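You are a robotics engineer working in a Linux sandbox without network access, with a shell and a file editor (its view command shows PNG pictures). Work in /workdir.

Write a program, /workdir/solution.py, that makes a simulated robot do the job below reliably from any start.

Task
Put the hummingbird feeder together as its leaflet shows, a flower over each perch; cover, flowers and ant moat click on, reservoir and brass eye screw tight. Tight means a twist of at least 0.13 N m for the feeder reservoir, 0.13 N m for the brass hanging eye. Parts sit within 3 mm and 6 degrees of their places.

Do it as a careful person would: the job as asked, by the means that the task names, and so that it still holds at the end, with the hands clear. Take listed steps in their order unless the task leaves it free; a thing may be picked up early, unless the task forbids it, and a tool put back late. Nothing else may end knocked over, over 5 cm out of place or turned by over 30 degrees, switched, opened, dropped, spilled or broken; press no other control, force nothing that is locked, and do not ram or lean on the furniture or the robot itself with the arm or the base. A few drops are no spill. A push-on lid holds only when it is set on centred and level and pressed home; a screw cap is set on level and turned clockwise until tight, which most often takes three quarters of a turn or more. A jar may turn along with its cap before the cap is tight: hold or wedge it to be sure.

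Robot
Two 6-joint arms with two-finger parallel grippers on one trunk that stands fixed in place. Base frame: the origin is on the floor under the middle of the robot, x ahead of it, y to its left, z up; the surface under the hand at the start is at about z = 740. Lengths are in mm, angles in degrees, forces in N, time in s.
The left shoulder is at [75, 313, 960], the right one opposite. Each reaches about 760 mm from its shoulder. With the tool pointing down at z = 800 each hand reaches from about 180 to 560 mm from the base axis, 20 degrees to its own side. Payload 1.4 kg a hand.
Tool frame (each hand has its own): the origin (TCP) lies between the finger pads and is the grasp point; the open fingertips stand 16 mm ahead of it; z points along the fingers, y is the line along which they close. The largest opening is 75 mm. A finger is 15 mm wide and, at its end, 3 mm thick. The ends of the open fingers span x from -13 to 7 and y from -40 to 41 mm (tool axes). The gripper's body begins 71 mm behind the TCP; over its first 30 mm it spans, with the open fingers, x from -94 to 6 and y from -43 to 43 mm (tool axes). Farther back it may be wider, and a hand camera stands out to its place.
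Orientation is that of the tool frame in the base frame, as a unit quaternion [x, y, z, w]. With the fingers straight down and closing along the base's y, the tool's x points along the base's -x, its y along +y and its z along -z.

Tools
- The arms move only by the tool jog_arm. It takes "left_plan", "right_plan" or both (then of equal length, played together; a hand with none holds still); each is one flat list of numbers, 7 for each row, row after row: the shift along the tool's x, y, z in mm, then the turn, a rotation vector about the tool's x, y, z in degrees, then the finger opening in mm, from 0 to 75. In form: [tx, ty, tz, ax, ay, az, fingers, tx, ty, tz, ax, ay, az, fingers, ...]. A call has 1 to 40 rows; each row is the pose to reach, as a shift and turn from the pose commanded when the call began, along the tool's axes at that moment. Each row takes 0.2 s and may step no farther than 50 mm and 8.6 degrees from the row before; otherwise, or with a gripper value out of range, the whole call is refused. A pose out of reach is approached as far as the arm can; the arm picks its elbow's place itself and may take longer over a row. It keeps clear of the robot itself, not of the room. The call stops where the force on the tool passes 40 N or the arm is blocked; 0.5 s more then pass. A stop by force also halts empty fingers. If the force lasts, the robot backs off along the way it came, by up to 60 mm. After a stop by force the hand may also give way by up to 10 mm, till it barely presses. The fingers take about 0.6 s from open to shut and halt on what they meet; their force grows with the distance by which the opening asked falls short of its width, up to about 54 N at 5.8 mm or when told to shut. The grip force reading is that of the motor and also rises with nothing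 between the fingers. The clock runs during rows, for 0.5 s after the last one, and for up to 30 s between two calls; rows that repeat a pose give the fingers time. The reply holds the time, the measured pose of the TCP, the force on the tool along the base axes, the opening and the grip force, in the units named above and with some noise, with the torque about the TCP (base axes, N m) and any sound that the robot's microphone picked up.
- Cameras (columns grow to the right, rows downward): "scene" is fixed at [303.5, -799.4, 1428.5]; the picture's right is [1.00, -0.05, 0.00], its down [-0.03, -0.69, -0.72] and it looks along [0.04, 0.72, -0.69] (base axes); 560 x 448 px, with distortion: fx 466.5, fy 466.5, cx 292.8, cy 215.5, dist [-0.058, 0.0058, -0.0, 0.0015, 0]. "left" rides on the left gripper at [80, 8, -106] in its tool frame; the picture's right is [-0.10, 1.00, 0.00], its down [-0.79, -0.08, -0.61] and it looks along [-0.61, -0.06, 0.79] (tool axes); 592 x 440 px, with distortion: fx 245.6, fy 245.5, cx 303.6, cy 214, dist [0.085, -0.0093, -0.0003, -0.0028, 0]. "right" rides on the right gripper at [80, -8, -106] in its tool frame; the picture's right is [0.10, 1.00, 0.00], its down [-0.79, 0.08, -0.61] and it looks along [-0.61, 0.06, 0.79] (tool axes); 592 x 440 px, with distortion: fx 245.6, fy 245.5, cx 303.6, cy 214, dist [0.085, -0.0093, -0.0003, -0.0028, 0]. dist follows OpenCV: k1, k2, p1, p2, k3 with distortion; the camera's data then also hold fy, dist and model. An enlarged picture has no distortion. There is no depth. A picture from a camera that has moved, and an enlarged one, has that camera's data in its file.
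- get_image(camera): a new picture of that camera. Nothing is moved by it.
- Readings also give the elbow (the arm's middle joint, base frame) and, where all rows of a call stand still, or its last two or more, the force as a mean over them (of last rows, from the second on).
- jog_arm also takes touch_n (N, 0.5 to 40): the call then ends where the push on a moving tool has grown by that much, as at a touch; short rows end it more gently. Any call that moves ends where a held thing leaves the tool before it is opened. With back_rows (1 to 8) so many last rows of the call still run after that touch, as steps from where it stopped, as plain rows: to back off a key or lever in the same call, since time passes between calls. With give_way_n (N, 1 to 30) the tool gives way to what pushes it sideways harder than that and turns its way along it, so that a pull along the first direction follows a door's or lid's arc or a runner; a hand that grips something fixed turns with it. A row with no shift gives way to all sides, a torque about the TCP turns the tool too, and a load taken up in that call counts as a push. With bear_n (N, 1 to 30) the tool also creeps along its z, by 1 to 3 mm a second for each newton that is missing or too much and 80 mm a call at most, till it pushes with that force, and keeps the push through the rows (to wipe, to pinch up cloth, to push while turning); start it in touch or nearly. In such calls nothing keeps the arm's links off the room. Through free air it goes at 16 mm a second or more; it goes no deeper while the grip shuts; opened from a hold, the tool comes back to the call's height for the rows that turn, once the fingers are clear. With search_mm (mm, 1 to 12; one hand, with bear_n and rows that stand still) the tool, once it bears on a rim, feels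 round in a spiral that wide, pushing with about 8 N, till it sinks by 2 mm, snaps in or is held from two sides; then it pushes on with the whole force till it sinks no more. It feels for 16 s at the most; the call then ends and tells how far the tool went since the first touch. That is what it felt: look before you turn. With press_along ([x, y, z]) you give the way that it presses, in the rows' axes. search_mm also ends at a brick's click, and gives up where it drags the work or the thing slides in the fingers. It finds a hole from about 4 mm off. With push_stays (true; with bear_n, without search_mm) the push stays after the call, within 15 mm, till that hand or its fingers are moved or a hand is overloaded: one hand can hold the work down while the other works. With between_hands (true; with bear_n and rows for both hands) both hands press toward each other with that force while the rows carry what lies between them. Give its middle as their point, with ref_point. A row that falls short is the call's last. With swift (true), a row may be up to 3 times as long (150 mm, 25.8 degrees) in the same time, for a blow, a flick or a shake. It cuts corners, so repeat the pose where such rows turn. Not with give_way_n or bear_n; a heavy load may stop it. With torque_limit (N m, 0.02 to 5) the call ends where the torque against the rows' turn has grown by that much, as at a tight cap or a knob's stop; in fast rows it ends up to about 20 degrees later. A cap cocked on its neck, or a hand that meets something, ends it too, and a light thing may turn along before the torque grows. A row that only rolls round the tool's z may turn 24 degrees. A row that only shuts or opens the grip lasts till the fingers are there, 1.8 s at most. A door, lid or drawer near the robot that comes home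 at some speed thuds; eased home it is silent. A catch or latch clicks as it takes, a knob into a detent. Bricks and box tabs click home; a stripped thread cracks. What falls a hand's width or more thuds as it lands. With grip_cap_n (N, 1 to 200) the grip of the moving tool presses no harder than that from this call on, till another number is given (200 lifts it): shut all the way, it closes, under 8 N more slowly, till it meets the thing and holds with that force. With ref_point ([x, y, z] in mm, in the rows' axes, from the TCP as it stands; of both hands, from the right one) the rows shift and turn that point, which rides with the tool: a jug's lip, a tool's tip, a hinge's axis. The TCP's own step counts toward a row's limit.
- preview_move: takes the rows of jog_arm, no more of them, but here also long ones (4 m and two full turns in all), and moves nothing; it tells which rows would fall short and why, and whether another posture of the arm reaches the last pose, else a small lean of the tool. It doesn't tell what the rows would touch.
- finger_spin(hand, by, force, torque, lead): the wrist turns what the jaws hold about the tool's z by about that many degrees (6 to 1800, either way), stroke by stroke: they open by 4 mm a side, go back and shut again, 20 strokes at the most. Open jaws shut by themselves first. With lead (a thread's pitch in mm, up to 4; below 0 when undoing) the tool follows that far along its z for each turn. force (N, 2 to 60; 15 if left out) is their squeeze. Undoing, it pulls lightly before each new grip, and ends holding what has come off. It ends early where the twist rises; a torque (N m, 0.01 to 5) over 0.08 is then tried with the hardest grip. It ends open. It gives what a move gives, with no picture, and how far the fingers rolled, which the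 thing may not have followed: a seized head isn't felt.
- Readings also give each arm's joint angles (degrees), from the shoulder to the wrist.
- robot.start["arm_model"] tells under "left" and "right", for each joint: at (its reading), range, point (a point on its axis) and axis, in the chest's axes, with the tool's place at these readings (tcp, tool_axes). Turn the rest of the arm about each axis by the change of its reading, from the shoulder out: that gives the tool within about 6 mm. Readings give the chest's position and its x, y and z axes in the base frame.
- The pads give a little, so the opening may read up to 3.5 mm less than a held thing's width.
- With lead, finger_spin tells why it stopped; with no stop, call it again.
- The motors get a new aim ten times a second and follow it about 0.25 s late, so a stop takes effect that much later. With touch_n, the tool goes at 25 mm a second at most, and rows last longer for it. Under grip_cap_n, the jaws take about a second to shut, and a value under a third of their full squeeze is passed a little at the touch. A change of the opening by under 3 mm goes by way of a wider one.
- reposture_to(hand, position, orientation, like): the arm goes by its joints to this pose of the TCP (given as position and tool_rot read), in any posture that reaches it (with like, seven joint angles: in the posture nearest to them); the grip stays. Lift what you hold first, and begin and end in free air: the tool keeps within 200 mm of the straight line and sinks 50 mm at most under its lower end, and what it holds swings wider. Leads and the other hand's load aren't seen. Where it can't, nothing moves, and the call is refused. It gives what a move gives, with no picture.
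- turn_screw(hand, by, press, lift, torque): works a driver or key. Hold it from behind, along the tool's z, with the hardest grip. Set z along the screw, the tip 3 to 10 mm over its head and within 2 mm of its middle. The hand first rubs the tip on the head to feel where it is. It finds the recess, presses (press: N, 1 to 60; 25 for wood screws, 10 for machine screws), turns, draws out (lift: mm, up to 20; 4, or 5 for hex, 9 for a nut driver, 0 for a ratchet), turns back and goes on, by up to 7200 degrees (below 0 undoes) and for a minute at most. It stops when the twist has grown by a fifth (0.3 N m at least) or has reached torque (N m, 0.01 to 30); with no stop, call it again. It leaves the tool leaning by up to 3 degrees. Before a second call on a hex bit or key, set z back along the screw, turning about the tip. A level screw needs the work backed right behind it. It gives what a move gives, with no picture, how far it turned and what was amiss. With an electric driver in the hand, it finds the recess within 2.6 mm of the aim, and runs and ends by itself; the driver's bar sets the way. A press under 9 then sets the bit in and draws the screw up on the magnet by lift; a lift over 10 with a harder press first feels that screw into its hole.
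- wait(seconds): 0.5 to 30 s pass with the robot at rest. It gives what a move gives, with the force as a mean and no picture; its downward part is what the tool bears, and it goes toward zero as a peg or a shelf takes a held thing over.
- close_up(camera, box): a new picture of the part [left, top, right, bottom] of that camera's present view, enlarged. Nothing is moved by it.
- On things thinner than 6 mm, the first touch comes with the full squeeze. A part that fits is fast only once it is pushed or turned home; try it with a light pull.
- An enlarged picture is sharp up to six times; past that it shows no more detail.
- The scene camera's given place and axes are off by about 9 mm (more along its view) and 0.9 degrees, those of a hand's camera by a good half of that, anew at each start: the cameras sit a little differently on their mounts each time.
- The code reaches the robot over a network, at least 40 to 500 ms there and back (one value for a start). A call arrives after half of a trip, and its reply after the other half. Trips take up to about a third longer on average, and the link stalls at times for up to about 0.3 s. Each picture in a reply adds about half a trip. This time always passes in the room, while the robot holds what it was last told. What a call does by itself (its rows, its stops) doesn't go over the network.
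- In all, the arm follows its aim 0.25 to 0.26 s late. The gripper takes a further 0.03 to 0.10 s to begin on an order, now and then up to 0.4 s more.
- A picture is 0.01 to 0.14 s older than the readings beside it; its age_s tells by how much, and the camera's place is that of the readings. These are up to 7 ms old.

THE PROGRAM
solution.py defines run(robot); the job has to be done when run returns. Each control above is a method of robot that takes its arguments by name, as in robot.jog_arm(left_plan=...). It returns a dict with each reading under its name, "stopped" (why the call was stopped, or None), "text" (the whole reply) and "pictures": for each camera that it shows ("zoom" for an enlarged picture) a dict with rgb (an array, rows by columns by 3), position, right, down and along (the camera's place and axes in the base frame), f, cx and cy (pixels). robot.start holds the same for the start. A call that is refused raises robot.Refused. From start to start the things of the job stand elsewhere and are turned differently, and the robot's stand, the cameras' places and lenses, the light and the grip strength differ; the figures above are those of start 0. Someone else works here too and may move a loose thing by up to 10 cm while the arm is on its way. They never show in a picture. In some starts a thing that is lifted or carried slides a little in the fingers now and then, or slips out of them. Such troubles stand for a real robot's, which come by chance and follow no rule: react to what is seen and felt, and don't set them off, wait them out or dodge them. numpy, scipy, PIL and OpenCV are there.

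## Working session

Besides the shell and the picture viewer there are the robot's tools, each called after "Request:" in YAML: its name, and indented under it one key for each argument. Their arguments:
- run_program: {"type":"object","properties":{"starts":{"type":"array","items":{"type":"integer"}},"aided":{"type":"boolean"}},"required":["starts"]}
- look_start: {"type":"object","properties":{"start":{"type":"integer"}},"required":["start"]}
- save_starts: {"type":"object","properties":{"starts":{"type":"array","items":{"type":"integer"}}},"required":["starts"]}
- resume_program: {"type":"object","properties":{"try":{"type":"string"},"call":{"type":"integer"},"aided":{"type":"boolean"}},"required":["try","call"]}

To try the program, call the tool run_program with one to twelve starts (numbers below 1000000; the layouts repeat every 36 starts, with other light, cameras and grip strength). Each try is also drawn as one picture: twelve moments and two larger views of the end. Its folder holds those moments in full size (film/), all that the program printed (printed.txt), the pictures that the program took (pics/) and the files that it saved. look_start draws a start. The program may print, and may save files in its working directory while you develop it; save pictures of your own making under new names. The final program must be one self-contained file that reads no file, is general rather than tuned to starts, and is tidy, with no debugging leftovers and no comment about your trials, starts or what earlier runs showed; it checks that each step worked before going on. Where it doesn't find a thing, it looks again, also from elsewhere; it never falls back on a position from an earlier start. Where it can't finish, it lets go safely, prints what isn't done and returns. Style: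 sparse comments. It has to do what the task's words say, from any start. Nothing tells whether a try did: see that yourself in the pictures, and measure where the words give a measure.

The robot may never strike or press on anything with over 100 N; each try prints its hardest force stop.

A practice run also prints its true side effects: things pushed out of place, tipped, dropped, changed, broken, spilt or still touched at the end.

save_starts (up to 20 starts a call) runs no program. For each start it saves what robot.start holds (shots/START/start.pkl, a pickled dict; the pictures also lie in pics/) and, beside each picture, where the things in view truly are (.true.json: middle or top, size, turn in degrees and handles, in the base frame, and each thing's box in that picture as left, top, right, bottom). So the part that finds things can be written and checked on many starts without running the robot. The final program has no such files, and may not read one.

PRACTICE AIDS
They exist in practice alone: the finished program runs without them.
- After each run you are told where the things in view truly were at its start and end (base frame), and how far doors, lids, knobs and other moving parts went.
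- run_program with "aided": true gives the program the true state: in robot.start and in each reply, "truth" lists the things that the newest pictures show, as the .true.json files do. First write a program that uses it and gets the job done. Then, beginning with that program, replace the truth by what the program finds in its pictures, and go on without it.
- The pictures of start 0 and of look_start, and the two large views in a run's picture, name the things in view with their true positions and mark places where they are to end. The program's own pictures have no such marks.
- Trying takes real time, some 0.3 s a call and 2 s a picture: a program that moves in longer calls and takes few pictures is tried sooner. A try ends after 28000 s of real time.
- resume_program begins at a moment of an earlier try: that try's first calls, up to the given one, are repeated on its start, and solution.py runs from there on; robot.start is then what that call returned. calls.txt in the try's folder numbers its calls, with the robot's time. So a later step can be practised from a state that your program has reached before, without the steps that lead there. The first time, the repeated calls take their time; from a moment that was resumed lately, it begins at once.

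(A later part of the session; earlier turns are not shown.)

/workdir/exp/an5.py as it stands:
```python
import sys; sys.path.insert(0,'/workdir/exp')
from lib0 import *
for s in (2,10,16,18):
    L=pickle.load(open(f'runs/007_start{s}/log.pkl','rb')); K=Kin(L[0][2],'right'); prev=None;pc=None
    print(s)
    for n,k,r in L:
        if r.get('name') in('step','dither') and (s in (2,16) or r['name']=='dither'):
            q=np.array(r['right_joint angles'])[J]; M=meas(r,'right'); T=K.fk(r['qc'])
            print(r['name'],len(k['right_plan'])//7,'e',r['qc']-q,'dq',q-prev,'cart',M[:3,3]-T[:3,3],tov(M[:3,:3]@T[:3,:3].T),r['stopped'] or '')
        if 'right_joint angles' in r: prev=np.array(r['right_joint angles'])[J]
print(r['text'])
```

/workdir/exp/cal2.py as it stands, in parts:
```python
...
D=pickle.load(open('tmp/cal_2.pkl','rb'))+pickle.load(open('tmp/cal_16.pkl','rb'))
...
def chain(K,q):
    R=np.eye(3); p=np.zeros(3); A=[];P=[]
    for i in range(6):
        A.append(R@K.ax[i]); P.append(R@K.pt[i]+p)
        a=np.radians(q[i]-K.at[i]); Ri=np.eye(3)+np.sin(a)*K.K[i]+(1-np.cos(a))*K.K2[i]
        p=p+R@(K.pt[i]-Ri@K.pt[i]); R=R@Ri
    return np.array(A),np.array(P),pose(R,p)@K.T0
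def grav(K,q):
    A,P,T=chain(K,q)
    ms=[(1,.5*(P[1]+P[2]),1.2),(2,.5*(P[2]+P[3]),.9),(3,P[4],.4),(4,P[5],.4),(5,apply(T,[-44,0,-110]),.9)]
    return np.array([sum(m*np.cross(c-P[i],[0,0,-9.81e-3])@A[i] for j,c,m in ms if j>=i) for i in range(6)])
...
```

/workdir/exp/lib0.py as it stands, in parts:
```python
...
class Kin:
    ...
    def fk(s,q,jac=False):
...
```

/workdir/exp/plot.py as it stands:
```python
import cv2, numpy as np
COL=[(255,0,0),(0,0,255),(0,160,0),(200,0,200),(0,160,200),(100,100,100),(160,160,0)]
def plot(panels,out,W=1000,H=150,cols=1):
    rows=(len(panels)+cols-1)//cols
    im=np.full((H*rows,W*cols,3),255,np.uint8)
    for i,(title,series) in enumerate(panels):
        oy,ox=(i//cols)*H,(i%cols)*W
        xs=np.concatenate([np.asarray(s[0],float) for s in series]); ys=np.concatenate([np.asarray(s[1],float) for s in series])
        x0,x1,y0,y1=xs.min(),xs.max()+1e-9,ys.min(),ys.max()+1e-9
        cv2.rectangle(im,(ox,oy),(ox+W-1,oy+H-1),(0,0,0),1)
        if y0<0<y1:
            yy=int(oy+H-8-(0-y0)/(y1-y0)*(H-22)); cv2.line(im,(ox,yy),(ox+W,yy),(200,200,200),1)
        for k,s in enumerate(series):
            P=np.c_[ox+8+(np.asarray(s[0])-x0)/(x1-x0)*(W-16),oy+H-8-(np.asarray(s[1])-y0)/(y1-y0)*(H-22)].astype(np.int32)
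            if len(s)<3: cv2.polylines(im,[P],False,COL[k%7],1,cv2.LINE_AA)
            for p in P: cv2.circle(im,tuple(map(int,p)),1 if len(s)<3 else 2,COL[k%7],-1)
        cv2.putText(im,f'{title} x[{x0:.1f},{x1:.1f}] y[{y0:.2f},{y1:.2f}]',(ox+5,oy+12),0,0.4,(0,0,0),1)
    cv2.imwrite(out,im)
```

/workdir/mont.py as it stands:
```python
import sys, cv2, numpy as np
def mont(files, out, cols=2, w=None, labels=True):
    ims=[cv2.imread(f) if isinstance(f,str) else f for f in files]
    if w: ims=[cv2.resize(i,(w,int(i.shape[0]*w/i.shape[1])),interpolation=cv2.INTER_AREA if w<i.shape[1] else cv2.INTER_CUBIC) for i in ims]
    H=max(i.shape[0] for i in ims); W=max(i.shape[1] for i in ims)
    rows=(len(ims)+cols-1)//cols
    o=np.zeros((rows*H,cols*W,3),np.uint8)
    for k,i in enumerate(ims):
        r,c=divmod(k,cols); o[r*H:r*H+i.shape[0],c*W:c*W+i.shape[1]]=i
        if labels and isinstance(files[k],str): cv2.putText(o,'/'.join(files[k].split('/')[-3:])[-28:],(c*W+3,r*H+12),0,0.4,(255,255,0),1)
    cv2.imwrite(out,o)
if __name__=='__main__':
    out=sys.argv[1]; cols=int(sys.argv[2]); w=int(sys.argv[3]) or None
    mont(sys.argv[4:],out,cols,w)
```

```bash
cd /workdir; sed -i 's/for s in (2,10,16,18)/for s in (10,)/; s/s in (2,16)/True/; s/^print(r..text..)//' exp/an5.py; python3 exp/an5.py | head -24; cat runs/003_start0/printed.txt | head -90 | cut -c1-150
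```

```text
10
step 1 e [ 0.48  1.54 -1.13  0.28  1.1  -0.07] dq [0.2 1.4 0.1 0.1 0.3 0. ] cart [-1.49 -0.82  5.8 ] [ 1.4   0.17 -0.59] 
step 1 e [ 0.44  1.43 -0.99  0.36  1.01  0.05] dq [ 0.1  0.3 -0.3  0.1  0.2  0. ] cart [-0.67 -0.86  5.32] [ 1.29 -0.02 -0.43] 
step 1 e [ 0.51  1.63 -1.16  0.54  1.11  0.17] dq [0. 0. 0. 0. 0. 0.] cart [-0.25 -0.7   5.84] [ 1.5  -0.12 -0.38] 
step 1 e [ 0.51  1.63 -1.16  0.54  1.11  0.17] dq [0. 0. 0. 0. 0. 0.] cart [-0.25 -0.6   5.84] [ 1.5  -0.12 -0.38] 
step 1 e [ 0.58  1.82 -1.32  0.72  1.22  0.29] dq [0. 0. 0. 0. 0. 0.] cart [ 0.07 -0.55  6.26] [ 1.72 -0.21 -0.33] 
step 1 e [ 0.35  1.52 -0.99  0.7   0.82  0.31] dq [ 0.3  0.5 -0.5  0.2  0.5  0.1] cart [0.29 0.21 5.48] [ 1.46 -0.33 -0.03] 
step 1 e [ 0.41  1.71 -1.15  0.88  1.03  0.43] dq [ 0.   0.   0.   0.  -0.1  0. ] cart [0.71 0.28 5.9 ] [ 1.71 -0.53  0.02] 
step 1 e [ 0.41  1.71 -1.15  0.88  1.03  0.43] dq [0. 0. 0. 0. 0. 0.] cart [0.71 0.28 5.9 ] [ 1.68 -0.42  0.13] 
step 1 e [ 0.42  1.3  -0.65  0.82  1.14  0.79] dq [ 0.2  1.  -1.   0.6  0.2  0. ] cart [1.48 1.27 4.94] [ 1.72 -0.28  0.27] 
step 1 e [ 0.42  1.3  -0.65  0.62  1.04  0.79] dq [0.  0.  0.  0.2 0.1 0. ] cart [1.08 0.87 5.04] [ 1.61 -0.31  0.38] 
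step 1 e [ 0.42  1.2  -0.65  0.62  1.04  0.79] dq [0.  0.1 0.  0.  0.  0. ] cart [1.08 0.97 5.04] [ 1.61 -0.31  0.38] 
step 1 e [-0.52 -2.66  1.07 -1.72 -1.   -1.07] dq [-0.5 -0.3  1.8 -1.5 -0.2 -0.7] cart [ -5.68  -2.73 -11.25] [-2.77  1.93 -0.55] 
step 1 e [-0.49 -2.26  1.14 -1.2  -1.1  -0.79] dq [-0.1 -0.6  0.1 -0.7  0.  -0.4] cart [-3.19 -1.17 -9.68] [-2.38  1.26 -0.25] 
step 1 e [-0.36 -1.95  0.4  -0.58 -1.01 -0.71] dq [-0.2 -0.5  0.9 -0.8 -0.2 -0.2] cart [ -3.1   -2.21 -10.12] [-2.12  1.04 -0.41] 
step 1 e [-0.36 -1.85  0.4  -0.58 -1.01 -0.71] dq [ 0.  -0.1  0.   0.   0.   0. ] cart [ -3.    -2.01 -10.12] [-2.01  1.07 -0.41] 
step 1 e [-0.43 -2.05  0.57 -0.76 -1.11 -0.83] dq [0. 0. 0. 0. 0. 0.] cart [ -3.31  -2.04 -10.56] [-2.22  1.18 -0.47] 
step 1 e [-0.49 -2.24  0.73 -0.94 -1.22 -0.95] dq [0. 0. 0. 0. 0. 0.] cart [ -3.72  -2.18 -11.1 ] [-2.43  1.28 -0.52] 
step 1 e [-0.46 -1.84  0.6  -0.82 -1.12 -0.87] dq [-0.1 -0.6  0.3 -0.3 -0.2 -0.2] cart [-3.02 -2.01 -9.44] [-2.03  0.98 -0.47] 
step 1 e [-0.46 -1.84  0.6  -0.72 -1.02 -0.87] dq [ 0.   0.   0.  -0.1 -0.1  0. ] cart [-3.02 -1.91 -9.44] [-2.03  0.98 -0.47] 
step 1 e [-0.36 -1.72  0.39 -0.76 -1.24 -1.03] dq [-0.3 -0.7  0.7 -0.5 -0.1 -0.2] cart [-3.44 -2.51 -9.46] [-2.18  0.98 -0.65] 
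step 1 e [-0.36 -1.72  0.39 -0.66 -1.14 -0.93] dq [ 0.   0.   0.  -0.1 -0.1 -0.1] cart [-3.04 -2.21 -9.46] [-2.15  0.87 -0.65] 
step 1 e [-0.36 -1.72  0.39 -0.66 -1.14 -0.93] dq [0. 0. 0. 0. 0. 0.] cart [-3.04 -2.21 -9.46] [-2.15  0.87 -0.65] 
dither 9 e [ 0.    0.11 -0.57  0.34  0.35  0.36] dq [ 0.7  0.1 -0.8  1.6  0.7  0.4] cart [-1.34 -0.52 -1.51] [0.16 0.36 0.24] 
time: 1.0
left_position: [306.6, 543.5, 958.1]
left_tool_rot: [-0.01, 1.0, 0.013, 0.004]
left_wrist_force: [-0.9, 0.8, 0.3]
left_ft_torque: [0.0, 0.02, 0.03]
left_width: 75.0
left_grip_force: 0.1
left_joint angles: [-39.7, 22.7, 0.0, 82.2, 73.8, 90.8, -38.7]
left_elbow: [154.4, 378.9, 1203.9]
right_position: [346.3, -202.1, 908.8]
right_tool_rot: [0.019, 1.0, -0.009, -0.004]
right_wrist_force: [0.0, 0.1, 0.6]
right_ft_torque: [0.0, 0.06, -0.06]
right_width: 75.1
right_grip_force: 0.0
right_joint angles: [16.6, 18.2, 0.0, 99.7, 62.8, 90.8, 18.8]
right_elbow: [157.5, -271.3, 1211.1]
chest position: [0.1, 0.3, 960.0]
chest axes: [[1.0, 0.0, 0.0], [0.0, 1.0, 0.0], [0.0, 0.0, 1.0]]
dict_keys(['stopped', 'text', 'time', 'left_position', 'left_tool_rot', 'left_wrist_force', 'left_ft_torque', 'left_width', 'left_grip_force', 'left_j
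reposture t 1.0 err [-3.7 -2.1  8.8] [-1.03  0.46 -2.18] F [0.0, 0.1, 0.6] q [16.6, 18.2, 0.0, 99.7, 62.8, 90.8, 18.8] 
wait t 3.6 err [ 0.1 -2.   8.1] [-0.69 -0.46 -0.8 ] F [0.2, -0.5, 1.2] q [16.6, 18.2, 0.0, 99.8, 61.7, 90.8, 17.4] 
ax0 [ 351. -200.  900.] t 4.3 err [-0.9 -2.3  8. ] [-0.69 -0.34 -0.8 ] F [-1.1, 0.2, 1.0] q [16.5, 18.3, 0.0, 99.8, 61.7, 90.8, 17.3] 
ax0 [ 352. -200.  900.] t 5.1 err [-2.1 -2.3  7.4] [-0.69 -0.23 -0.69] F [-1.0, 0.6, 0.8] q [16.6, 18.4, 0.0, 99.8, 61.7, 90.8, 17.3] 
ax0 [ 353. -200.  900.] t 5.8 err [-3.1 -2.3  7.1] [-0.69 -0.23 -0.69] F [-0.6, 0.0, 0.3] q [16.6, 18.4, 0.0, 99.8, 61.7, 90.8, 17.3] 
ax0 [ 354. -200.  900.] t 6.7 err [-3.9 -2.4  6.5] [-0.8  -0.23 -0.69] F [-1.5, 0.0, -0.2] q [16.6, 18.6, 0.0, 99.8, 61.7, 90.8, 17.3] 
ax0 [ 355. -200.  900.] t 7.4 err [-5.  -2.9  4.6] [-0.92  0.23 -0.69] F [-1.7, -1.4, 0.0] q [16.5, 18.9, 0.0, 99.7, 61.7, 90.8, 17.2] 
ax0 [ 356. -200.  900.] t 8.2 err [-5.8 -3.4  4. ] [-0.92  0.34 -0.69] F [-2.2, 0.8, 0.1] q [16.4, 19.1, 0.0, 99.7, 61.7, 90.8, 17.1] 
ax0 [ 357. -200.  900.] t 8.9 err [-7.3 -3.3  2.7] [-1.03  0.46 -0.57] F [-2.5, -1.1, -0.8] q [16.5, 19.3, 0.0, 99.7, 61.8, 90.8, 17.1] 
ax0 [ 358. -200.  900.] t 9.7 err [-8.1 -3.4  2.1] [-1.03  0.69 -0.57] F [-3.4, -1.0, -0.2] q [16.4, 19.5, 0.0, 99.7, 61.8, 90.8, 17.1] 
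ax0 [ 357. -200.  900.] t 10.4 err [-7.  -3.3  2.1] [-1.03  0.57 -0.57] F [-2.2, -0.5, -1.1] q [16.4, 19.5, 0.0, 99.7, 61.8, 90.8, 17.1] 
ax0 [ 356. -200.  900.] t 11.2 err [-6.  -3.1  2.2] [-1.03  0.57 -0.57] F [-1.7, -0.3, -1.1] q [16.5, 19.5, 0.0, 99.7, 61.7, 90.8, 17.1] 
ax0 [ 355. -200.  900.] t 11.9 err [-5.1 -2.8  2.1] [-1.03  0.57 -0.46] F [-0.2, -0.5, 0.2] q [16.5, 19.5, 0.0, 99.7, 61.7, 90.8, 17.1] 
ax0 [ 354. -200.  900.] t 12.7 err [-4.1 -3.   2.1] [-1.03  0.57 -0.57] F [-1.1, 0.0, 0.5] q [16.5, 19.5, 0.0, 99.7, 61.7, 90.8, 17.1] 
ax0 [ 353. -200.  900.] t 13.4 err [-3.1 -2.7  2.1] [-1.03  0.57 -0.46] F [-0.3, -0.7, 0.1] q [16.5, 19.5, 0.0, 99.7, 61.7, 90.7, 17.1] 
ax0 [ 352. -200.  900.] t 14.2 err [-2.2 -2.8  2.1] [-1.03  0.57 -0.46] F [1.5, 1.3, 0.0] q [16.5, 19.5, 0.0, 99.7, 61.7, 90.7, 17.1] 
ax0 [ 351. -200.  900.] t 14.9 err [-1.2 -2.7  2.1] [-1.03  0.57 -0.46] F [0.9, -0.3, -0.2] q [16.6, 19.4, 0.0, 99.7, 61.7, 90.7, 17.1] 
ax0 [ 350. -200.  900.] t 15.7 err [-0.4 -2.5  2.1] [-1.03  0.57 -0.46] F [1.5, 0.3, 1.0] q [16.6, 19.4, 0.0, 99.7, 61.7, 90.7, 17.1] 
ax0 [ 349. -200.  900.] t 16.5 err [-0.4 -2.5  1.5] [-1.03  0.69 -0.46] F [1.0, 0.5, 0.7] q [16.6, 19.4, 0.0, 99.9, 61.6, 90.7, 17.1] 
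ax0 [ 348. -200.  900.] t 17.2 err [-0.4 -3.2  0.4] [-1.15  0.92 -0.46] F [2.0, 0.5, 0.1] q [16.6, 19.4, 0.0, 100.3, 61.5, 90.7, 17.1] 
ax0 [ 347. -200.  900.] t 18.0 err [ 0.4 -3.2  0.4] [-1.15  1.03 -0.34] F [2.3, 0.5, 0.0] q [16.6, 19.4, 0.0, 100.3, 61.5, 90.7, 17.1] 
ax0 [ 346. -200.  900.] t 18.7 err [-0.3 -3.4 -1. ] [-1.03  1.15 -0.34] F [1.8, 0.6, 0.2] q [16.6, 19.4, 0.0, 100.7, 61.4, 90.7, 17.1] 
ax0 [ 347. -200.  900.] t 19.5 err [-1.2 -3.3 -1.1] [-1.03  1.15 -0.34] F [1.9, 0.9, 0.8] q [16.6, 19.4, 0.0, 100.7, 61.4, 90.7, 17.1] 
ax0 [ 348. -200.  900.] t 20.2 err [-2.2 -3.3 -1.1] [-1.03  1.15 -0.34] F [1.4, 0.4, 0.4] q [16.6, 19.4, 0.0, 100.7, 61.4, 90.7, 17.1] 
ax0 [ 349. -200.  900.] t 21.0 err [-3.2 -3.4 -1.1] [-1.03  1.15 -0.34] F [0.5, -0.7, -0.3] q [16.6, 19.4, 0.0, 100.7, 61.4, 90.7, 17.1] 
ax0 [ 350. -200.  900.] t 21.7 err [-4.1 -3.5 -1.1] [-1.03  1.15 -0.46] F [0.7, 0.3, -0.3] q [16.6, 19.4, 0.0, 100.7, 61.4, 90.7, 17.1] 
ax1 [ 350. -199.  900.] t 22.5 err [-4.2 -4.2 -1.1] [-1.03  1.15 -0.34] F [1.5, -0.4, 0.1] q [16.7, 19.4, 0.0, 100.7, 61.4, 90.7, 17.1] 
ax1 [ 350. -198.  900.] t 23.2 err [-4.2 -5.1 -1.1] [-1.03  1.15 -0.34] F [0.0, 0.3, -0.3] q [16.7, 19.4, 0.0, 100.7, 61.4, 90.7, 17.1] 
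ax1 [ 350. -197.  900.] t 24.0 err [-4.2 -5.9 -1.1] [-1.03  1.15 -0.34] F [-0.1, 0.2, 0.6] q [16.7, 19.4, 0.0, 100.7, 61.4, 90.7, 17.1] 
ax1 [ 350. -196.  900.] t 24.7 err [-4.3 -6.5 -1.1] [-1.15  1.15 -0.23] F [-0.2, -0.1, -0.2] q [16.8, 19.4, 0.0, 100.7, 61.4, 90.7, 17.1] 
ax1 [ 350. -195.  900.] t 25.5 err [-4.9 -6.3 -1.1] [-1.15  1.26 -0.11] F [0.2, -1.5, 0.6] q [17.0, 19.4, 0.0, 100.7, 61.4, 90.7, 17.1] 
ax1 [ 350. -194.  900.] t 26.2 err [-4.8 -7.3 -1. ] [-1.15  1.26 -0.11] F [-0.6, -0.5, 0.2] q [17.0, 19.4, 0.0, 100.6, 61.4, 90.7, 17.1] 
ax1 [ 350. -193.  900.] t 27.0 err [-5.1 -7.4 -0.9] [-1.15  1.26  0.  ] F [-0.9, -1.2, -0.4] q [17.2, 19.4, 0.0, 100.6, 61.4, 90.7, 17.1] 
ax1 [ 350. -192.  900.] t 27.8 err [-5.3 -7.  -1. ] [-1.15  1.26  0.34] F [-1.5, -0.1, -0.1] q [17.4, 19.4, 0.0, 100.6, 61.4, 90.7, 17.2] 
ax1 [ 350. -193.  900.] t 28.5 err [-5.2 -5.9 -0.9] [-1.15  1.15  0.34] F [-1.2, -0.7, 0.4] q [17.4, 19.4, 0.0, 100.6, 61.4, 90.7, 17.2] 
ax1 [ 350. -194.  900.] t 29.2 err [-5.2 -5.  -0.9] [-1.15  1.15  0.34] F [-0.5, -0.5, -0.8] q [17.4, 19.4, 0.0, 100.6, 61.4, 90.7, 17.1] 
ax1 [ 350. -195.  900.] t 30.0 err [-5.1 -4.2 -0.9] [-1.15  1.15  0.34] F [-0.3, 0.0, 0.4] q [17.4, 19.4, 0.0, 100.6, 61.4, 90.7, 17.1] 
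ax1 [ 350. -196.  900.] t 30.7 err [-4.9 -3.9 -1. ] [-1.15  1.15  0.23] F [-0.1, -0.7, -0.3] q [17.3, 19.4, 0.0, 100.6, 61.4, 90.7, 17.1] 
ax1 [ 350. -197.  900.] t 31.5 err [-4.7 -3.2 -0.8] [-1.03  1.15  0.11] F [-0.3, 0.0, 0.1] q [17.2, 19.4, 0.0, 100.6, 61.4, 90.7, 17.1] 
ax1 [ 350. -198.  900.] t 32.2 err [-4.6 -2.2 -0.8] [-1.03  1.15  0.11] F [1.2, 0.5, -0.8] q [17.2, 19.4, 0.0, 100.6, 61.4, 90.7, 17.1] 
ax1 [ 350. -199.  900.] t 33.0 err [-4.5 -1.5 -0.8] [-1.03  1.15  0.  ] F [0.6, -0.4, 0.0] q [17.1, 19.4, 0.0, 100.6, 61.4, 90.7, 17.1] 
ax1 [ 350. -200.  900.] t 33.8 err [-4.5 -0.6 -0.8] [-1.03  1.15  0.  ] F [-0.4, 0.0, 0.5] q [17.1, 19.4, 0.0, 100.6, 61.4, 90.7, 17.1] 
ax1 [ 350. -201.  900.] t 34.5 err [-4.4  0.4 -0.7] [-1.03  1.15  0.  ] F [-0.1, -0.7, -0.2] q [17.1, 19.4, 0.0, 100.6, 61.4, 90.7, 17.1] 
ax1 [ 350. -202.  900.] t 35.2 err [-4.2  0.4 -0.7] [-1.15  1.15 -0.11] F [-0.4, 0.3, 0.2] q [16.9, 19.4, 0.0, 100.6, 61.3, 90.7, 17.1] 
ax1 [ 350. -203.  900.] t 36.0 err [-3.9  0.8 -0.7] [-1.15  1.15 -0.34] F [0.8, 0.9, -0.1] q [16.8, 19.4, 0.0, 100.6, 61.3, 90.7, 17.0] 
ax1 [ 350. -204.  900.] t 36.8 err [-3.4  0.2 -0.9] [-1.15  1.15 -0.34] F [0.3, 0.4, 1.1] q [16.5, 19.4, 0.0, 100.6, 61.3, 90.7, 16.9] 
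ax1 [ 350. -203.  900.] t 37.5 err [-3.4 -0.8 -0.9] [-1.15  1.15 -0.34] F [0.0, 0.2, -0.1] q [16.5, 19.4, 0.0, 100.6, 61.3, 90.7, 16.9] 
ax1 [ 350. -202.  900.] t 38.2 err [-3.4 -1.7 -0.8] [-1.03  1.15 -0.34] F [0.4, 0.4, 0.2] q [16.5, 19.4, 0.0, 100.6, 61.3, 90.7, 16.9] 
ax1 [ 350. -201.  900.] t 39.0 err [-3.5 -2.5 -0.9] [-1.03  1.15 -0.34] F [0.3, 0.4, 0.3] q [16.5, 19.4, 0.0, 100.6, 61.3, 90.7, 16.9] 
ax1 [ 350. -200.  900.] t 39.7 err [-3.7 -3.  -0.8] [-1.03  1.15 -0.34] F [0.3, 0.0, 0.4] q [16.6, 19.4, 0.0, 100.6, 61.3, 90.7, 16.9] 
ax2 [ 350. -200.  901.] t 40.5 err [-3.8 -2.8 -1.8] [-1.03  1.15 -0.23] F [-1.0, -0.2, -0.1] q [16.7, 19.4, 0.0, 100.6, 61.3, 90.7, 16.9] 
ax2 [ 350. -200.  902.] t 41.2 err [-3.7 -2.9 -2.8] [-1.03  1.15 -0.34] F [0.1, 0.6, 0.3] q [16.7, 19.4, 0.0, 100.6, 61.4, 90.7, 16.9] 
ax2 [ 350. -200.  903.] t 42.0 err [-3.8 -2.8 -3.7] [-1.03  1.15 -0.23] F [1.0, -0.3, -0.2] q [16.7, 19.4, 0.0, 100.6, 61.4, 90.7, 16.9] 
ax2 [ 350. -200.  904.] t 42.8 err [-3.8 -2.8 -4.6] [-1.03  1.15 -0.23] F [-0.6, -0.3, -0.8] q [16.7, 19.4, 0.0, 100.6, 61.4, 90.7, 16.9] 
ax2 [ 350. -200.  905.] t 43.5 err [-3.7 -3.1 -5.5] [-1.03  1.15 -0.34] F [-0.8, -0.3, -1.0] q [16.6, 19.4, 0.0, 100.6, 61.4, 90.7, 16.9] 
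ax2 [ 350. -200.  906.] t 44.2 err [-3.7 -3.2 -6.4] [-1.03  1.15 -0.34] F [0.2, -0.7, -1.0] q [16.6, 19.4, 0.0, 100.5, 61.4, 90.7, 16.9] 
ax2 [ 350. -200.  907.] t 45.0 err [-3.8 -2.9 -7.3] [-1.03  1.15 -0.23] F [-1.0, 0.3, -0.9] q [16.7, 19.4, 0.0, 100.5, 61.5, 90.7, 16.9] 
ax2 [ 350. -200.  908.] t 45.8 err [-3.6 -3.3 -7.8] [-1.03  1.15 -0.34] F [-0.3, -0.7, -1.0] q [16.6, 19.3, 0.0, 100.5, 61.5, 90.7, 16.9] 
ax2 [ 350. -200.  907.] t 46.5 err [-3.5 -2.9 -6.8] [-1.03  1.15 -0.23] F [0.3, -0.5, -0.9] q [16.7, 19.3, 0.0, 100.5, 61.5, 90.7, 16.9] 
ax2 [ 350. -200.  906.] t 47.2 err [-3.3 -2.9 -5.8] [-1.03  1.03 -0.23] F [-0.3, -0.5, -1.0] q [16.7, 19.3, 0.0, 100.5, 61.4, 90.7, 16.9] 
ax2 [ 350. -200.  905.] t 48.0 err [-3.1 -2.9 -4.8] [-1.03  1.03 -0.34] F [-0.1, -0.4, -1.1] q [16.7, 19.3, 0.0, 100.5, 61.4, 90.7, 16.9] 
ax2 [ 350. -200.  904.] t 48.7 err [-3.2 -2.8 -4.3] [-1.03  0.92 -0.34] F [-0.6, -0.1, 0.1] q [16.7, 19.3, 0.0, 100.5, 61.4, 90.7, 16.9] 
ax2 [ 350. -200.  903.] t 49.5 err [-3.1 -2.8 -3.3] [-1.03  0.92 -0.34] F [-0.2, -0.7, -0.6] q [16.7, 19.3, 0.0, 100.5, 61.4, 90.7, 16.9] 
ax2 [ 350. -200.  902.] t 50.2 err [-3.  -2.7 -2.3] [-1.03  0.92 -0.34] F [-0.6, 1.0, -0.9] q [16.7, 19.3, 0.0, 100.5, 61.4, 90.7, 16.9] 
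ax2 [ 350. -200.  901.] t 51.0 err [-2.9 -2.7 -1.3] [-1.03  0.92 -0.34] F [0.8, 0.7, 0.0] q [16.7, 19.3, 0.0, 100.5, 61.3, 90.7, 16.9] 
ax2 [ 350. -200.  900.] t 51.8 err [-2.9 -2.7 -0.3] [-0.92  0.92 -0.34] F [0.9, 0.6, 0.4] q [16.7, 19.3, 0.0, 100.5, 61.3, 90.6, 16.9] 
ax2 [ 350. -200.  899.] t 52.5 err [-2.9 -2.7  0.6] [-0.92  0.92 -0.34] F [-0.1, 0.5, 0.4] q [16.7, 19.3, 0.0, 100.5, 61.3, 90.6, 16.9] 
ax2 [ 350. -200.  898.] t 53.2 err [-2.7 -2.6  1.5] [-0.92  0.8  -0.23] F [0.3, -0.1, -0.1] q [16.7, 19.3, 0.0, 100.5, 61.2, 90.6, 16.9] 
ax2 [ 350. -200.  897.] t 54.0 err [-2.2 -2.5  2.6] [-0.92  0.8  -0.23] F [1.2, 0.1, -0.4] q [16.7, 19.3, 0.0, 100.5, 61.2, 90.6, 16.9] 
ax2 [ 350. -200.  896.] t 54.8 err [-1.5 -2.1  3.5] [-0.8   0.57 -0.23] F [0.1, -0.4, 0.5] q [16.7, 19.3, 0.0, 100.5, 61.0, 90.6, 16.9] 
```

```bash
cd /workdir
ls shots/0/pics; python3 - <<'EOF'
import pickle,json,glob,numpy as np,sys
sys.path.insert(0,'exp')
from lib0 import *
for s in range(20):
    st=pickle.load(open(f'shots/{s}/start.pkl','rb'))
    T={}
    for f in glob.glob(f'shots/{s}/pics/*.true.json'):
        d=json.load(open(f)); d=d if isinstance(d,list) else d.get('things',d)
        for t in d: T[(t['name'],tuple(t['centre']))]=t
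    K=Kin(st,'right')
    print(s,st['chest position'],K.fk([0]*6)[:3,3],' | '.join(f"{n.split()[-1]} {np.round(c).astype(int).tolist()} {t['yaw']:.0f}" for (n,c),t in sorted(T.items()) if n.split()[-1] in('base','board','stand','leaflet')))
print(st.keys()); print([t for t in T.values()][:3]); print(set(n for n,c in T))
EOF
```

```text
000_left.json
000_left.png
000_left.true.json
000_right.json
000_right.png
000_right.true.json
000_scene.json
000_scene.png
000_scene.true.json
0 [0.1, 0.3, 960.0] [  64.12 -133.69 1543.01] stand [535, 250, 748] -90 | board [455, -259, 749] -89 | base [455, 12, 754] -98
1 [-0.0, 0.1, 959.8] [  64.08 -133.62 1542.95] board [495, -385, 749] -90 | base [575, -79, 754] -108
2 [0.0, -0.1, 960.1] [  63.9  -133.74 1543.11] stand [485, 200, 748] -90 | board [395, -285, 749] -90 | base [399, -27, 754] 66
3 [-0.2, -0.1, 960.2] [  63.97 -133.64 1543.17] stand [485, 200, 748] -90 | board [354, -311, 749] -78 | base [402, 4, 754] -120
4 [-0.1, 0.1, 960.0] [  63.98 -133.66 1543.09] board [495, -335, 749] -90 | base [537, -82, 754] 21
5 [-0.0, 0.0, 960.1] [  64.15 -133.68 1543.06] stand [585, 350, 748] -90 | board [495, -135, 749] -90 | base [528, 137, 754] 79
6 [0.1, -0.0, 959.9] [  63.94 -133.73 1543.08] stand [485, 100, 748] -90 | board [395, -385, 749] -90 | base [481, -131, 754] -174
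7 [-0.0, -0.1, 960.0] [  63.98 -133.67 1543.2 ] stand [485, 150, 748] -90 | board [488, -348, 749] -102 | base [488, -39, 754] 168
8 [-0.1, -0.1, 960.0] [  63.92 -133.64 1543.  ] stand [585, 150, 748] -90 | board [495, -335, 749] -90 | base [422, -93, 754] 75
9 [-0.1, -0.0, 959.9] [  64.07 -133.66 1542.82] stand [485, 150, 748] -90 | board [395, -335, 749] -90 | base [487, -64, 754] 32
10 [-0.2, -0.0, 959.9] [  64.11 -133.73 1543.08] stand [485, 150, 748] -90 | board [488, -367, 749] -100 | base [357, -62, 754] 29
11 [0.0, 0.1, 959.8] [  64.05 -133.74 1543.  ] stand [485, 250, 748] -90 | board [395, -235, 749] -90 | base [321, 63, 754] -163 | leaflet [732, 20, 873] -93
12 [-0.0, 0.3, 960.2] [  63.94 -133.67 1543.06] stand [535, 100, 748] -90 | board [445, -385, 749] -90 | base [574, -142, 754] 5
13 [-0.1, 0.0, 960.1] [  64.12 -133.73 1542.83] stand [585, 250, 748] -90 | board [495, -235, 749] -90 | base [515, 50, 754] -90
14 [0.0, 0.2, 960.0] [  63.87 -133.68 1543.1 ] stand [535, 250, 748] -90 | board [449, -241, 749] -89 | base [458, 27, 754] -75
15 [0.1, -0.0, 960.1] [  64.02 -133.74 1542.94] stand [585, 200, 748] -90 | board [495, -285, 749] -90 | base [468, -11, 754] 11
16 [-0.1, -0.0, 960.1] [  64.04 -133.78 1542.94] stand [485, 250, 748] -90 | board [395, -235, 749] -90 | base [362, 79, 754] 97
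17 [0.1, 0.1, 960.0] [  64.06 -133.72 1542.91] board [545, -285, 749] -90 | base [635, -13, 754] -100
18 [-0.1, -0.0, 959.9] [  64.02 -133.72 1542.99] stand [435, 300, 748] -90 | board [345, -185, 749] -90 | base [392, 95, 754] -87
19 [-0.1, 0.1, 959.9] [  64.06 -133.76 1542.97] stand [535, 250, 748] -90 | board [507, -195, 749] -90 | base [445, 53, 754] 89
dict_keys(['stopped', 'text', 'time', 'left_position', 'left_tool_rot', 'left_wrist_force', 'left_ft_torque', 'left_width', 'left_grip_force', 'left_joint angles', 'left_elbow', 'right_position', 'right_tool_rot', 'right_wrist_force', 'right_ft_torque', 'right_width', 'right_grip_force', 'right_joint angles', 'right_elbow', 'chest position', 'chest axes', 'pictures', 'arm_model'])
[{'name': 'feeder base', 'centre': [445.0, 53.0, 754.0], 'size': [159.0, 159.0, 28.0], 'yaw': 89.0, 'tilt': 0, 'foot_top_z': [740.0, 768.0], 'box': [150, 139, 266, 233]}, {'name': 'perch', 'centre': [428.0, -98.0, 754.0], 'size': [45.0, 30.0, 26.0], 'yaw': 23.0, 'tilt': 3, 'foot_top_z': [740.0, 768.0], 'box': [73, 188, 119, 221]}, {'name': 'perch', 'centre': [589.0, 13.0, 747.0], 'size': [45.0, 30.0, 26.0], 'yaw': -167.0, 'tilt': 23, 'foot_top_z': [726.0, 768.0]}]
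{'bottle stand', 'drying board', 'feeder base', 'rubber gasket', 'feeder flower', 'feeder cover', 'ant moat', 'perch', 'brass hanging eye', 'feeder reservoir'}
```

```bash
cd /workdir; python3 - <<'EOF'
exec(open('/workdir/exp/cal2.py').read().split("if __name__")[0])
for h in HANDS:
    K=Kin(D[0]['start'],h); A,P,T=chain(K,[0]*6); print(h,A.round(3).tolist(),P.round(1).tolist(),T.round(2).tolist(),K.rng.tolist())
print(D[0]['start']['arm_model']['right'])
for d in D: print(d['h'],d['mount'][:3].round(3).tolist())
EOF
```

```text
left [[0.0, 0.0, -1.0], [0.0, 1.0, 0.0], [0.0, 1.0, 0.0], [0.0, 1.0, -0.0], [-1.0, 0.0, -0.0], [0.0, 1.0, -0.0]] [[60.0, 300.0, 919.1], [80.0, 299.9, 960.0], [80.0, 300.0, 1224.0], [20.0, 300.0, 1469.1], [-19.5, 300.0, 1543.0], [20.0, 264.7, 1543.0]] [[1.0, 0.0, -0.0, 63.96], [-0.0, 0.0, -1.0, 133.66], [-0.0, 1.0, 0.0, 1543.1], [0.0, 0.0, 0.0, 1.0]] [[-148.0, 173.0], [-88.0, 118.0], [2.0, 175.0], [-88.0, 88.0], [2.0, 178.0], [-118.0, 118.0]]
right [[0.0, 0.0, 1.0], [0.0, 1.0, 0.0], [0.0, 1.0, 0.0], [0.0, 1.0, 0.0], [1.0, -0.0, 0.0], [-0.0, 1.0, -0.0]] [[60.0, -300.0, 919.1], [79.9, -300.0, 960.0], [80.0, -300.0, 1224.0], [20.0, -299.9, 1469.0], [-19.5, -300.0, 1543.0], [20.0, -264.7, 1543.1]] [[1.0, 0.0, 0.0, 63.9], [-0.0, -0.0, 1.0, -133.74], [0.0, -1.0, -0.0, 1543.11], [0.0, 0.0, 0.0, 1.0]] [[-148.0, 173.0], [-88.0, 118.0], [2.0, 175.0], [-88.0, 88.0], [2.0, 178.0], [-118.0, 118.0]]
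{'at': [-34.26, 6.13, 0.0, 104.34, 70.58, 90.24, -33.36], 'range': [[-148.0, 173.0], [-88.0, 118.0], [0.0, 0.0], [2.0, 175.0], [-88.0, 88.0], [2.0, 178.0], [-118.0, 118.0]], 'point': [[60.0, -300.0, -40.9], [76.5, -311.2, 0.0], [76.5, -311.2, 0.0], [99.8, -327.1, 262.5], [306.9, -468.1, 233.0], [338.4, -489.6, 158.3], [305.1, -467.2, 123.8]], 'axis': [[0.0, 0.0, 1.0], [0.563, 0.8265, 0.0], [0.0, 0.0, 0.0], [0.563, 0.8265, 0.0], [0.563, 0.8265, 0.0], [-0.8263, 0.5629, 0.0183], [-0.0174, 0.0069, -0.9998]], 'slides': [False, False, False, False, False, False, False], 'tcp': [258.9, -465.6, -6.4], 'tool_axes': [[-0.9997, 0.0156, 0.0176], [0.0157, 0.9999, 0.0066], [-0.0174, 0.0069, -0.9998]]}
left [[-0.099, -0.788, -0.608, 79.278], [0.995, -0.079, -0.059, 7.066], [-0.001, -0.611, 0.792, -106.268]]
right [[0.096, -0.787, -0.61, 79.362], [0.995, 0.075, 0.06, -9.32], [-0.001, -0.613, 0.79, -105.241]]
left [[-0.098, -0.787, -0.609, 79.979], [0.995, -0.078, -0.059, 7.916], [-0.001, -0.611, 0.791, -106.201]]
right [[0.099, -0.788, -0.608, 80.755], [0.995, 0.078, 0.061, -8.32], [-0.001, -0.611, 0.792, -105.281]]
left [[-0.098, -0.786, -0.611, 79.055], [0.995, -0.078, -0.06, 7.478], [-0.001, -0.614, 0.79, -106.175]]
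right [[0.096, -0.786, -0.611, 79.006], [0.995, 0.075, 0.061, -7.904], [-0.002, -0.614, 0.789, -104.788]]
left [[-0.097, -0.787, -0.61, 79.817], [0.995, -0.076, -0.06, 8.368], [0.0, -0.613, 0.79, -106.191]]
right [[0.098, -0.786, -0.611, 80.387], [0.995, 0.077, 0.061, -7.061], [-0.001, -0.614, 0.79, -105.135]]
```

```bash
cd /workdir; python3 - <<'EOF'
import pickle,numpy as np,cv2
from mont import mont
L=pickle.load(open('runs/007_start2/log.pkl','rb'))
ims=[]
for n,k,r in L:
    if r.get('name')=='cal': ims.append(r['pictures'][r['hand']]['rgb'][:,:,::-1].copy())
mont([cv2.imread('shots/11/pics/000_right.png'),cv2.imread('shots/17/pics/000_right.png'),ims[3],ims[40]],'tmp/a.png',2,592)
EOF
```

```text
(no output)
```

View /workdir/tmp/a.png

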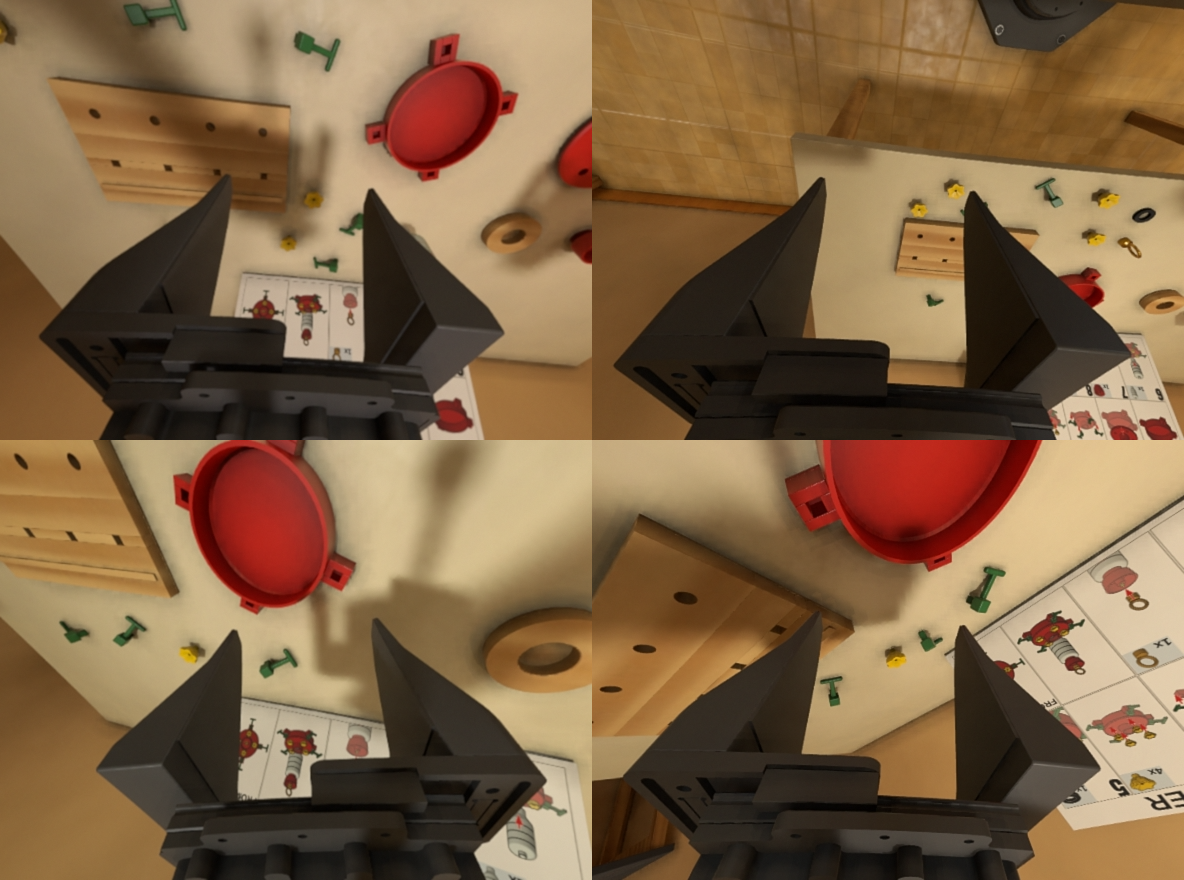

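```bash
cd /workdir; python3 - <<'EOF'
exec(open('/workdir/exp/cal2.py').read().split("if __name__")[0])
from plot import plot
P=[[] for _ in range(6)];P2=[[] for _ in range(6)]
for d in D:
    K=Kin(d['start'],d['h']); q=np.array([o['q'] for o in d['obs']]); qc=np.array([o['qc'] for o in d['obs']]); g=np.array([grav(K,x) for x in q])[1:]
    dq=np.diff(q,axis=0); e=(qc-q)[1:]
    up=np.array([np.median(e[dq[:,j]>3,j]) for j in range(6)]); dn=np.array([np.median(e[dq[:,j]<-3,j]) for j in range(6)])
    sd=np.array([1.48*np.median(abs(e[:,j]-np.where(dq[:,j]>0,up[j],dn[j]))[abs(dq[:,j])>3]) for j in range(6)])
    print(d['s'],d['h'][0],'up',up,'dn',dn,'sd',sd)
    if d['s'] in('16','18'):
      for j in range(6): P[j].append((dq[:,j],e[:,j].clip(-3,3),1)); P2[j].append((g[:,j],e[:,j].clip(-3,3),1))
plot([('e vs dq j%d'%j,P[j]) for j in range(6)]+[('e vs g j%d'%j,P2[j]) for j in (1,2,3)],'tmp/a.png',400,260,3)
EOF
```

```text
2 l up [  4.31  14.57 -15.13   8.45   2.3    6.02] dn [  6.4    9.83 -22.38   5.21   0.45   4.  ] sd [1.5  1.75 5.69 5.03 0.61 1.86]
2 r up [ 2.02  6.1  -5.63  3.24  1.36  2.96] dn [ 2.11  3.45 -7.89  1.13 -0.38  1.19] sd [0.61 0.75 1.61 1.06 0.26 0.52]
10 l up [  2.78  12.8  -11.92   9.4    1.56   6.13] dn [  4.94   9.6  -21.1    1.78   0.22   2.31] sd [1.47 2.09 4.04 3.69 0.89 1.63]
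10 r up [0.22 1.3  0.61 0.93 0.95 0.98] dn [-0.13 -1.3  -0.98 -0.64 -0.93 -0.77] sd [0.11 0.22 0.35 0.33 0.09 0.15]
16 l up [0.31 1.31 0.75 1.02 0.85 0.77] dn [-0.42 -1.43 -1.23 -1.13 -0.84 -0.7 ] sd [0.13 0.36 0.39 0.15 0.15 0.11]
16 r up [  4.81  16.79 -17.15   8.56   1.77   7.68] dn [  7.23  11.78 -24.61   3.37   0.17   4.63] sd [1.24 2.82 5.5  3.99 1.21 2.75]
18 l up [0.3  1.29 0.86 1.32 1.17 0.78] dn [-0.37 -1.4  -0.99 -1.34 -1.22 -0.99] sd [0.17 0.36 0.2  0.34 0.16 0.2 ]
18 r up [  7.98  24.22 -29.98  13.09   2.68  11.04] dn [ 10.07  18.96 -36.41   8.27   1.56   7.39] sd [2.36 3.83 8.7  2.6  1.45 1.66]
```

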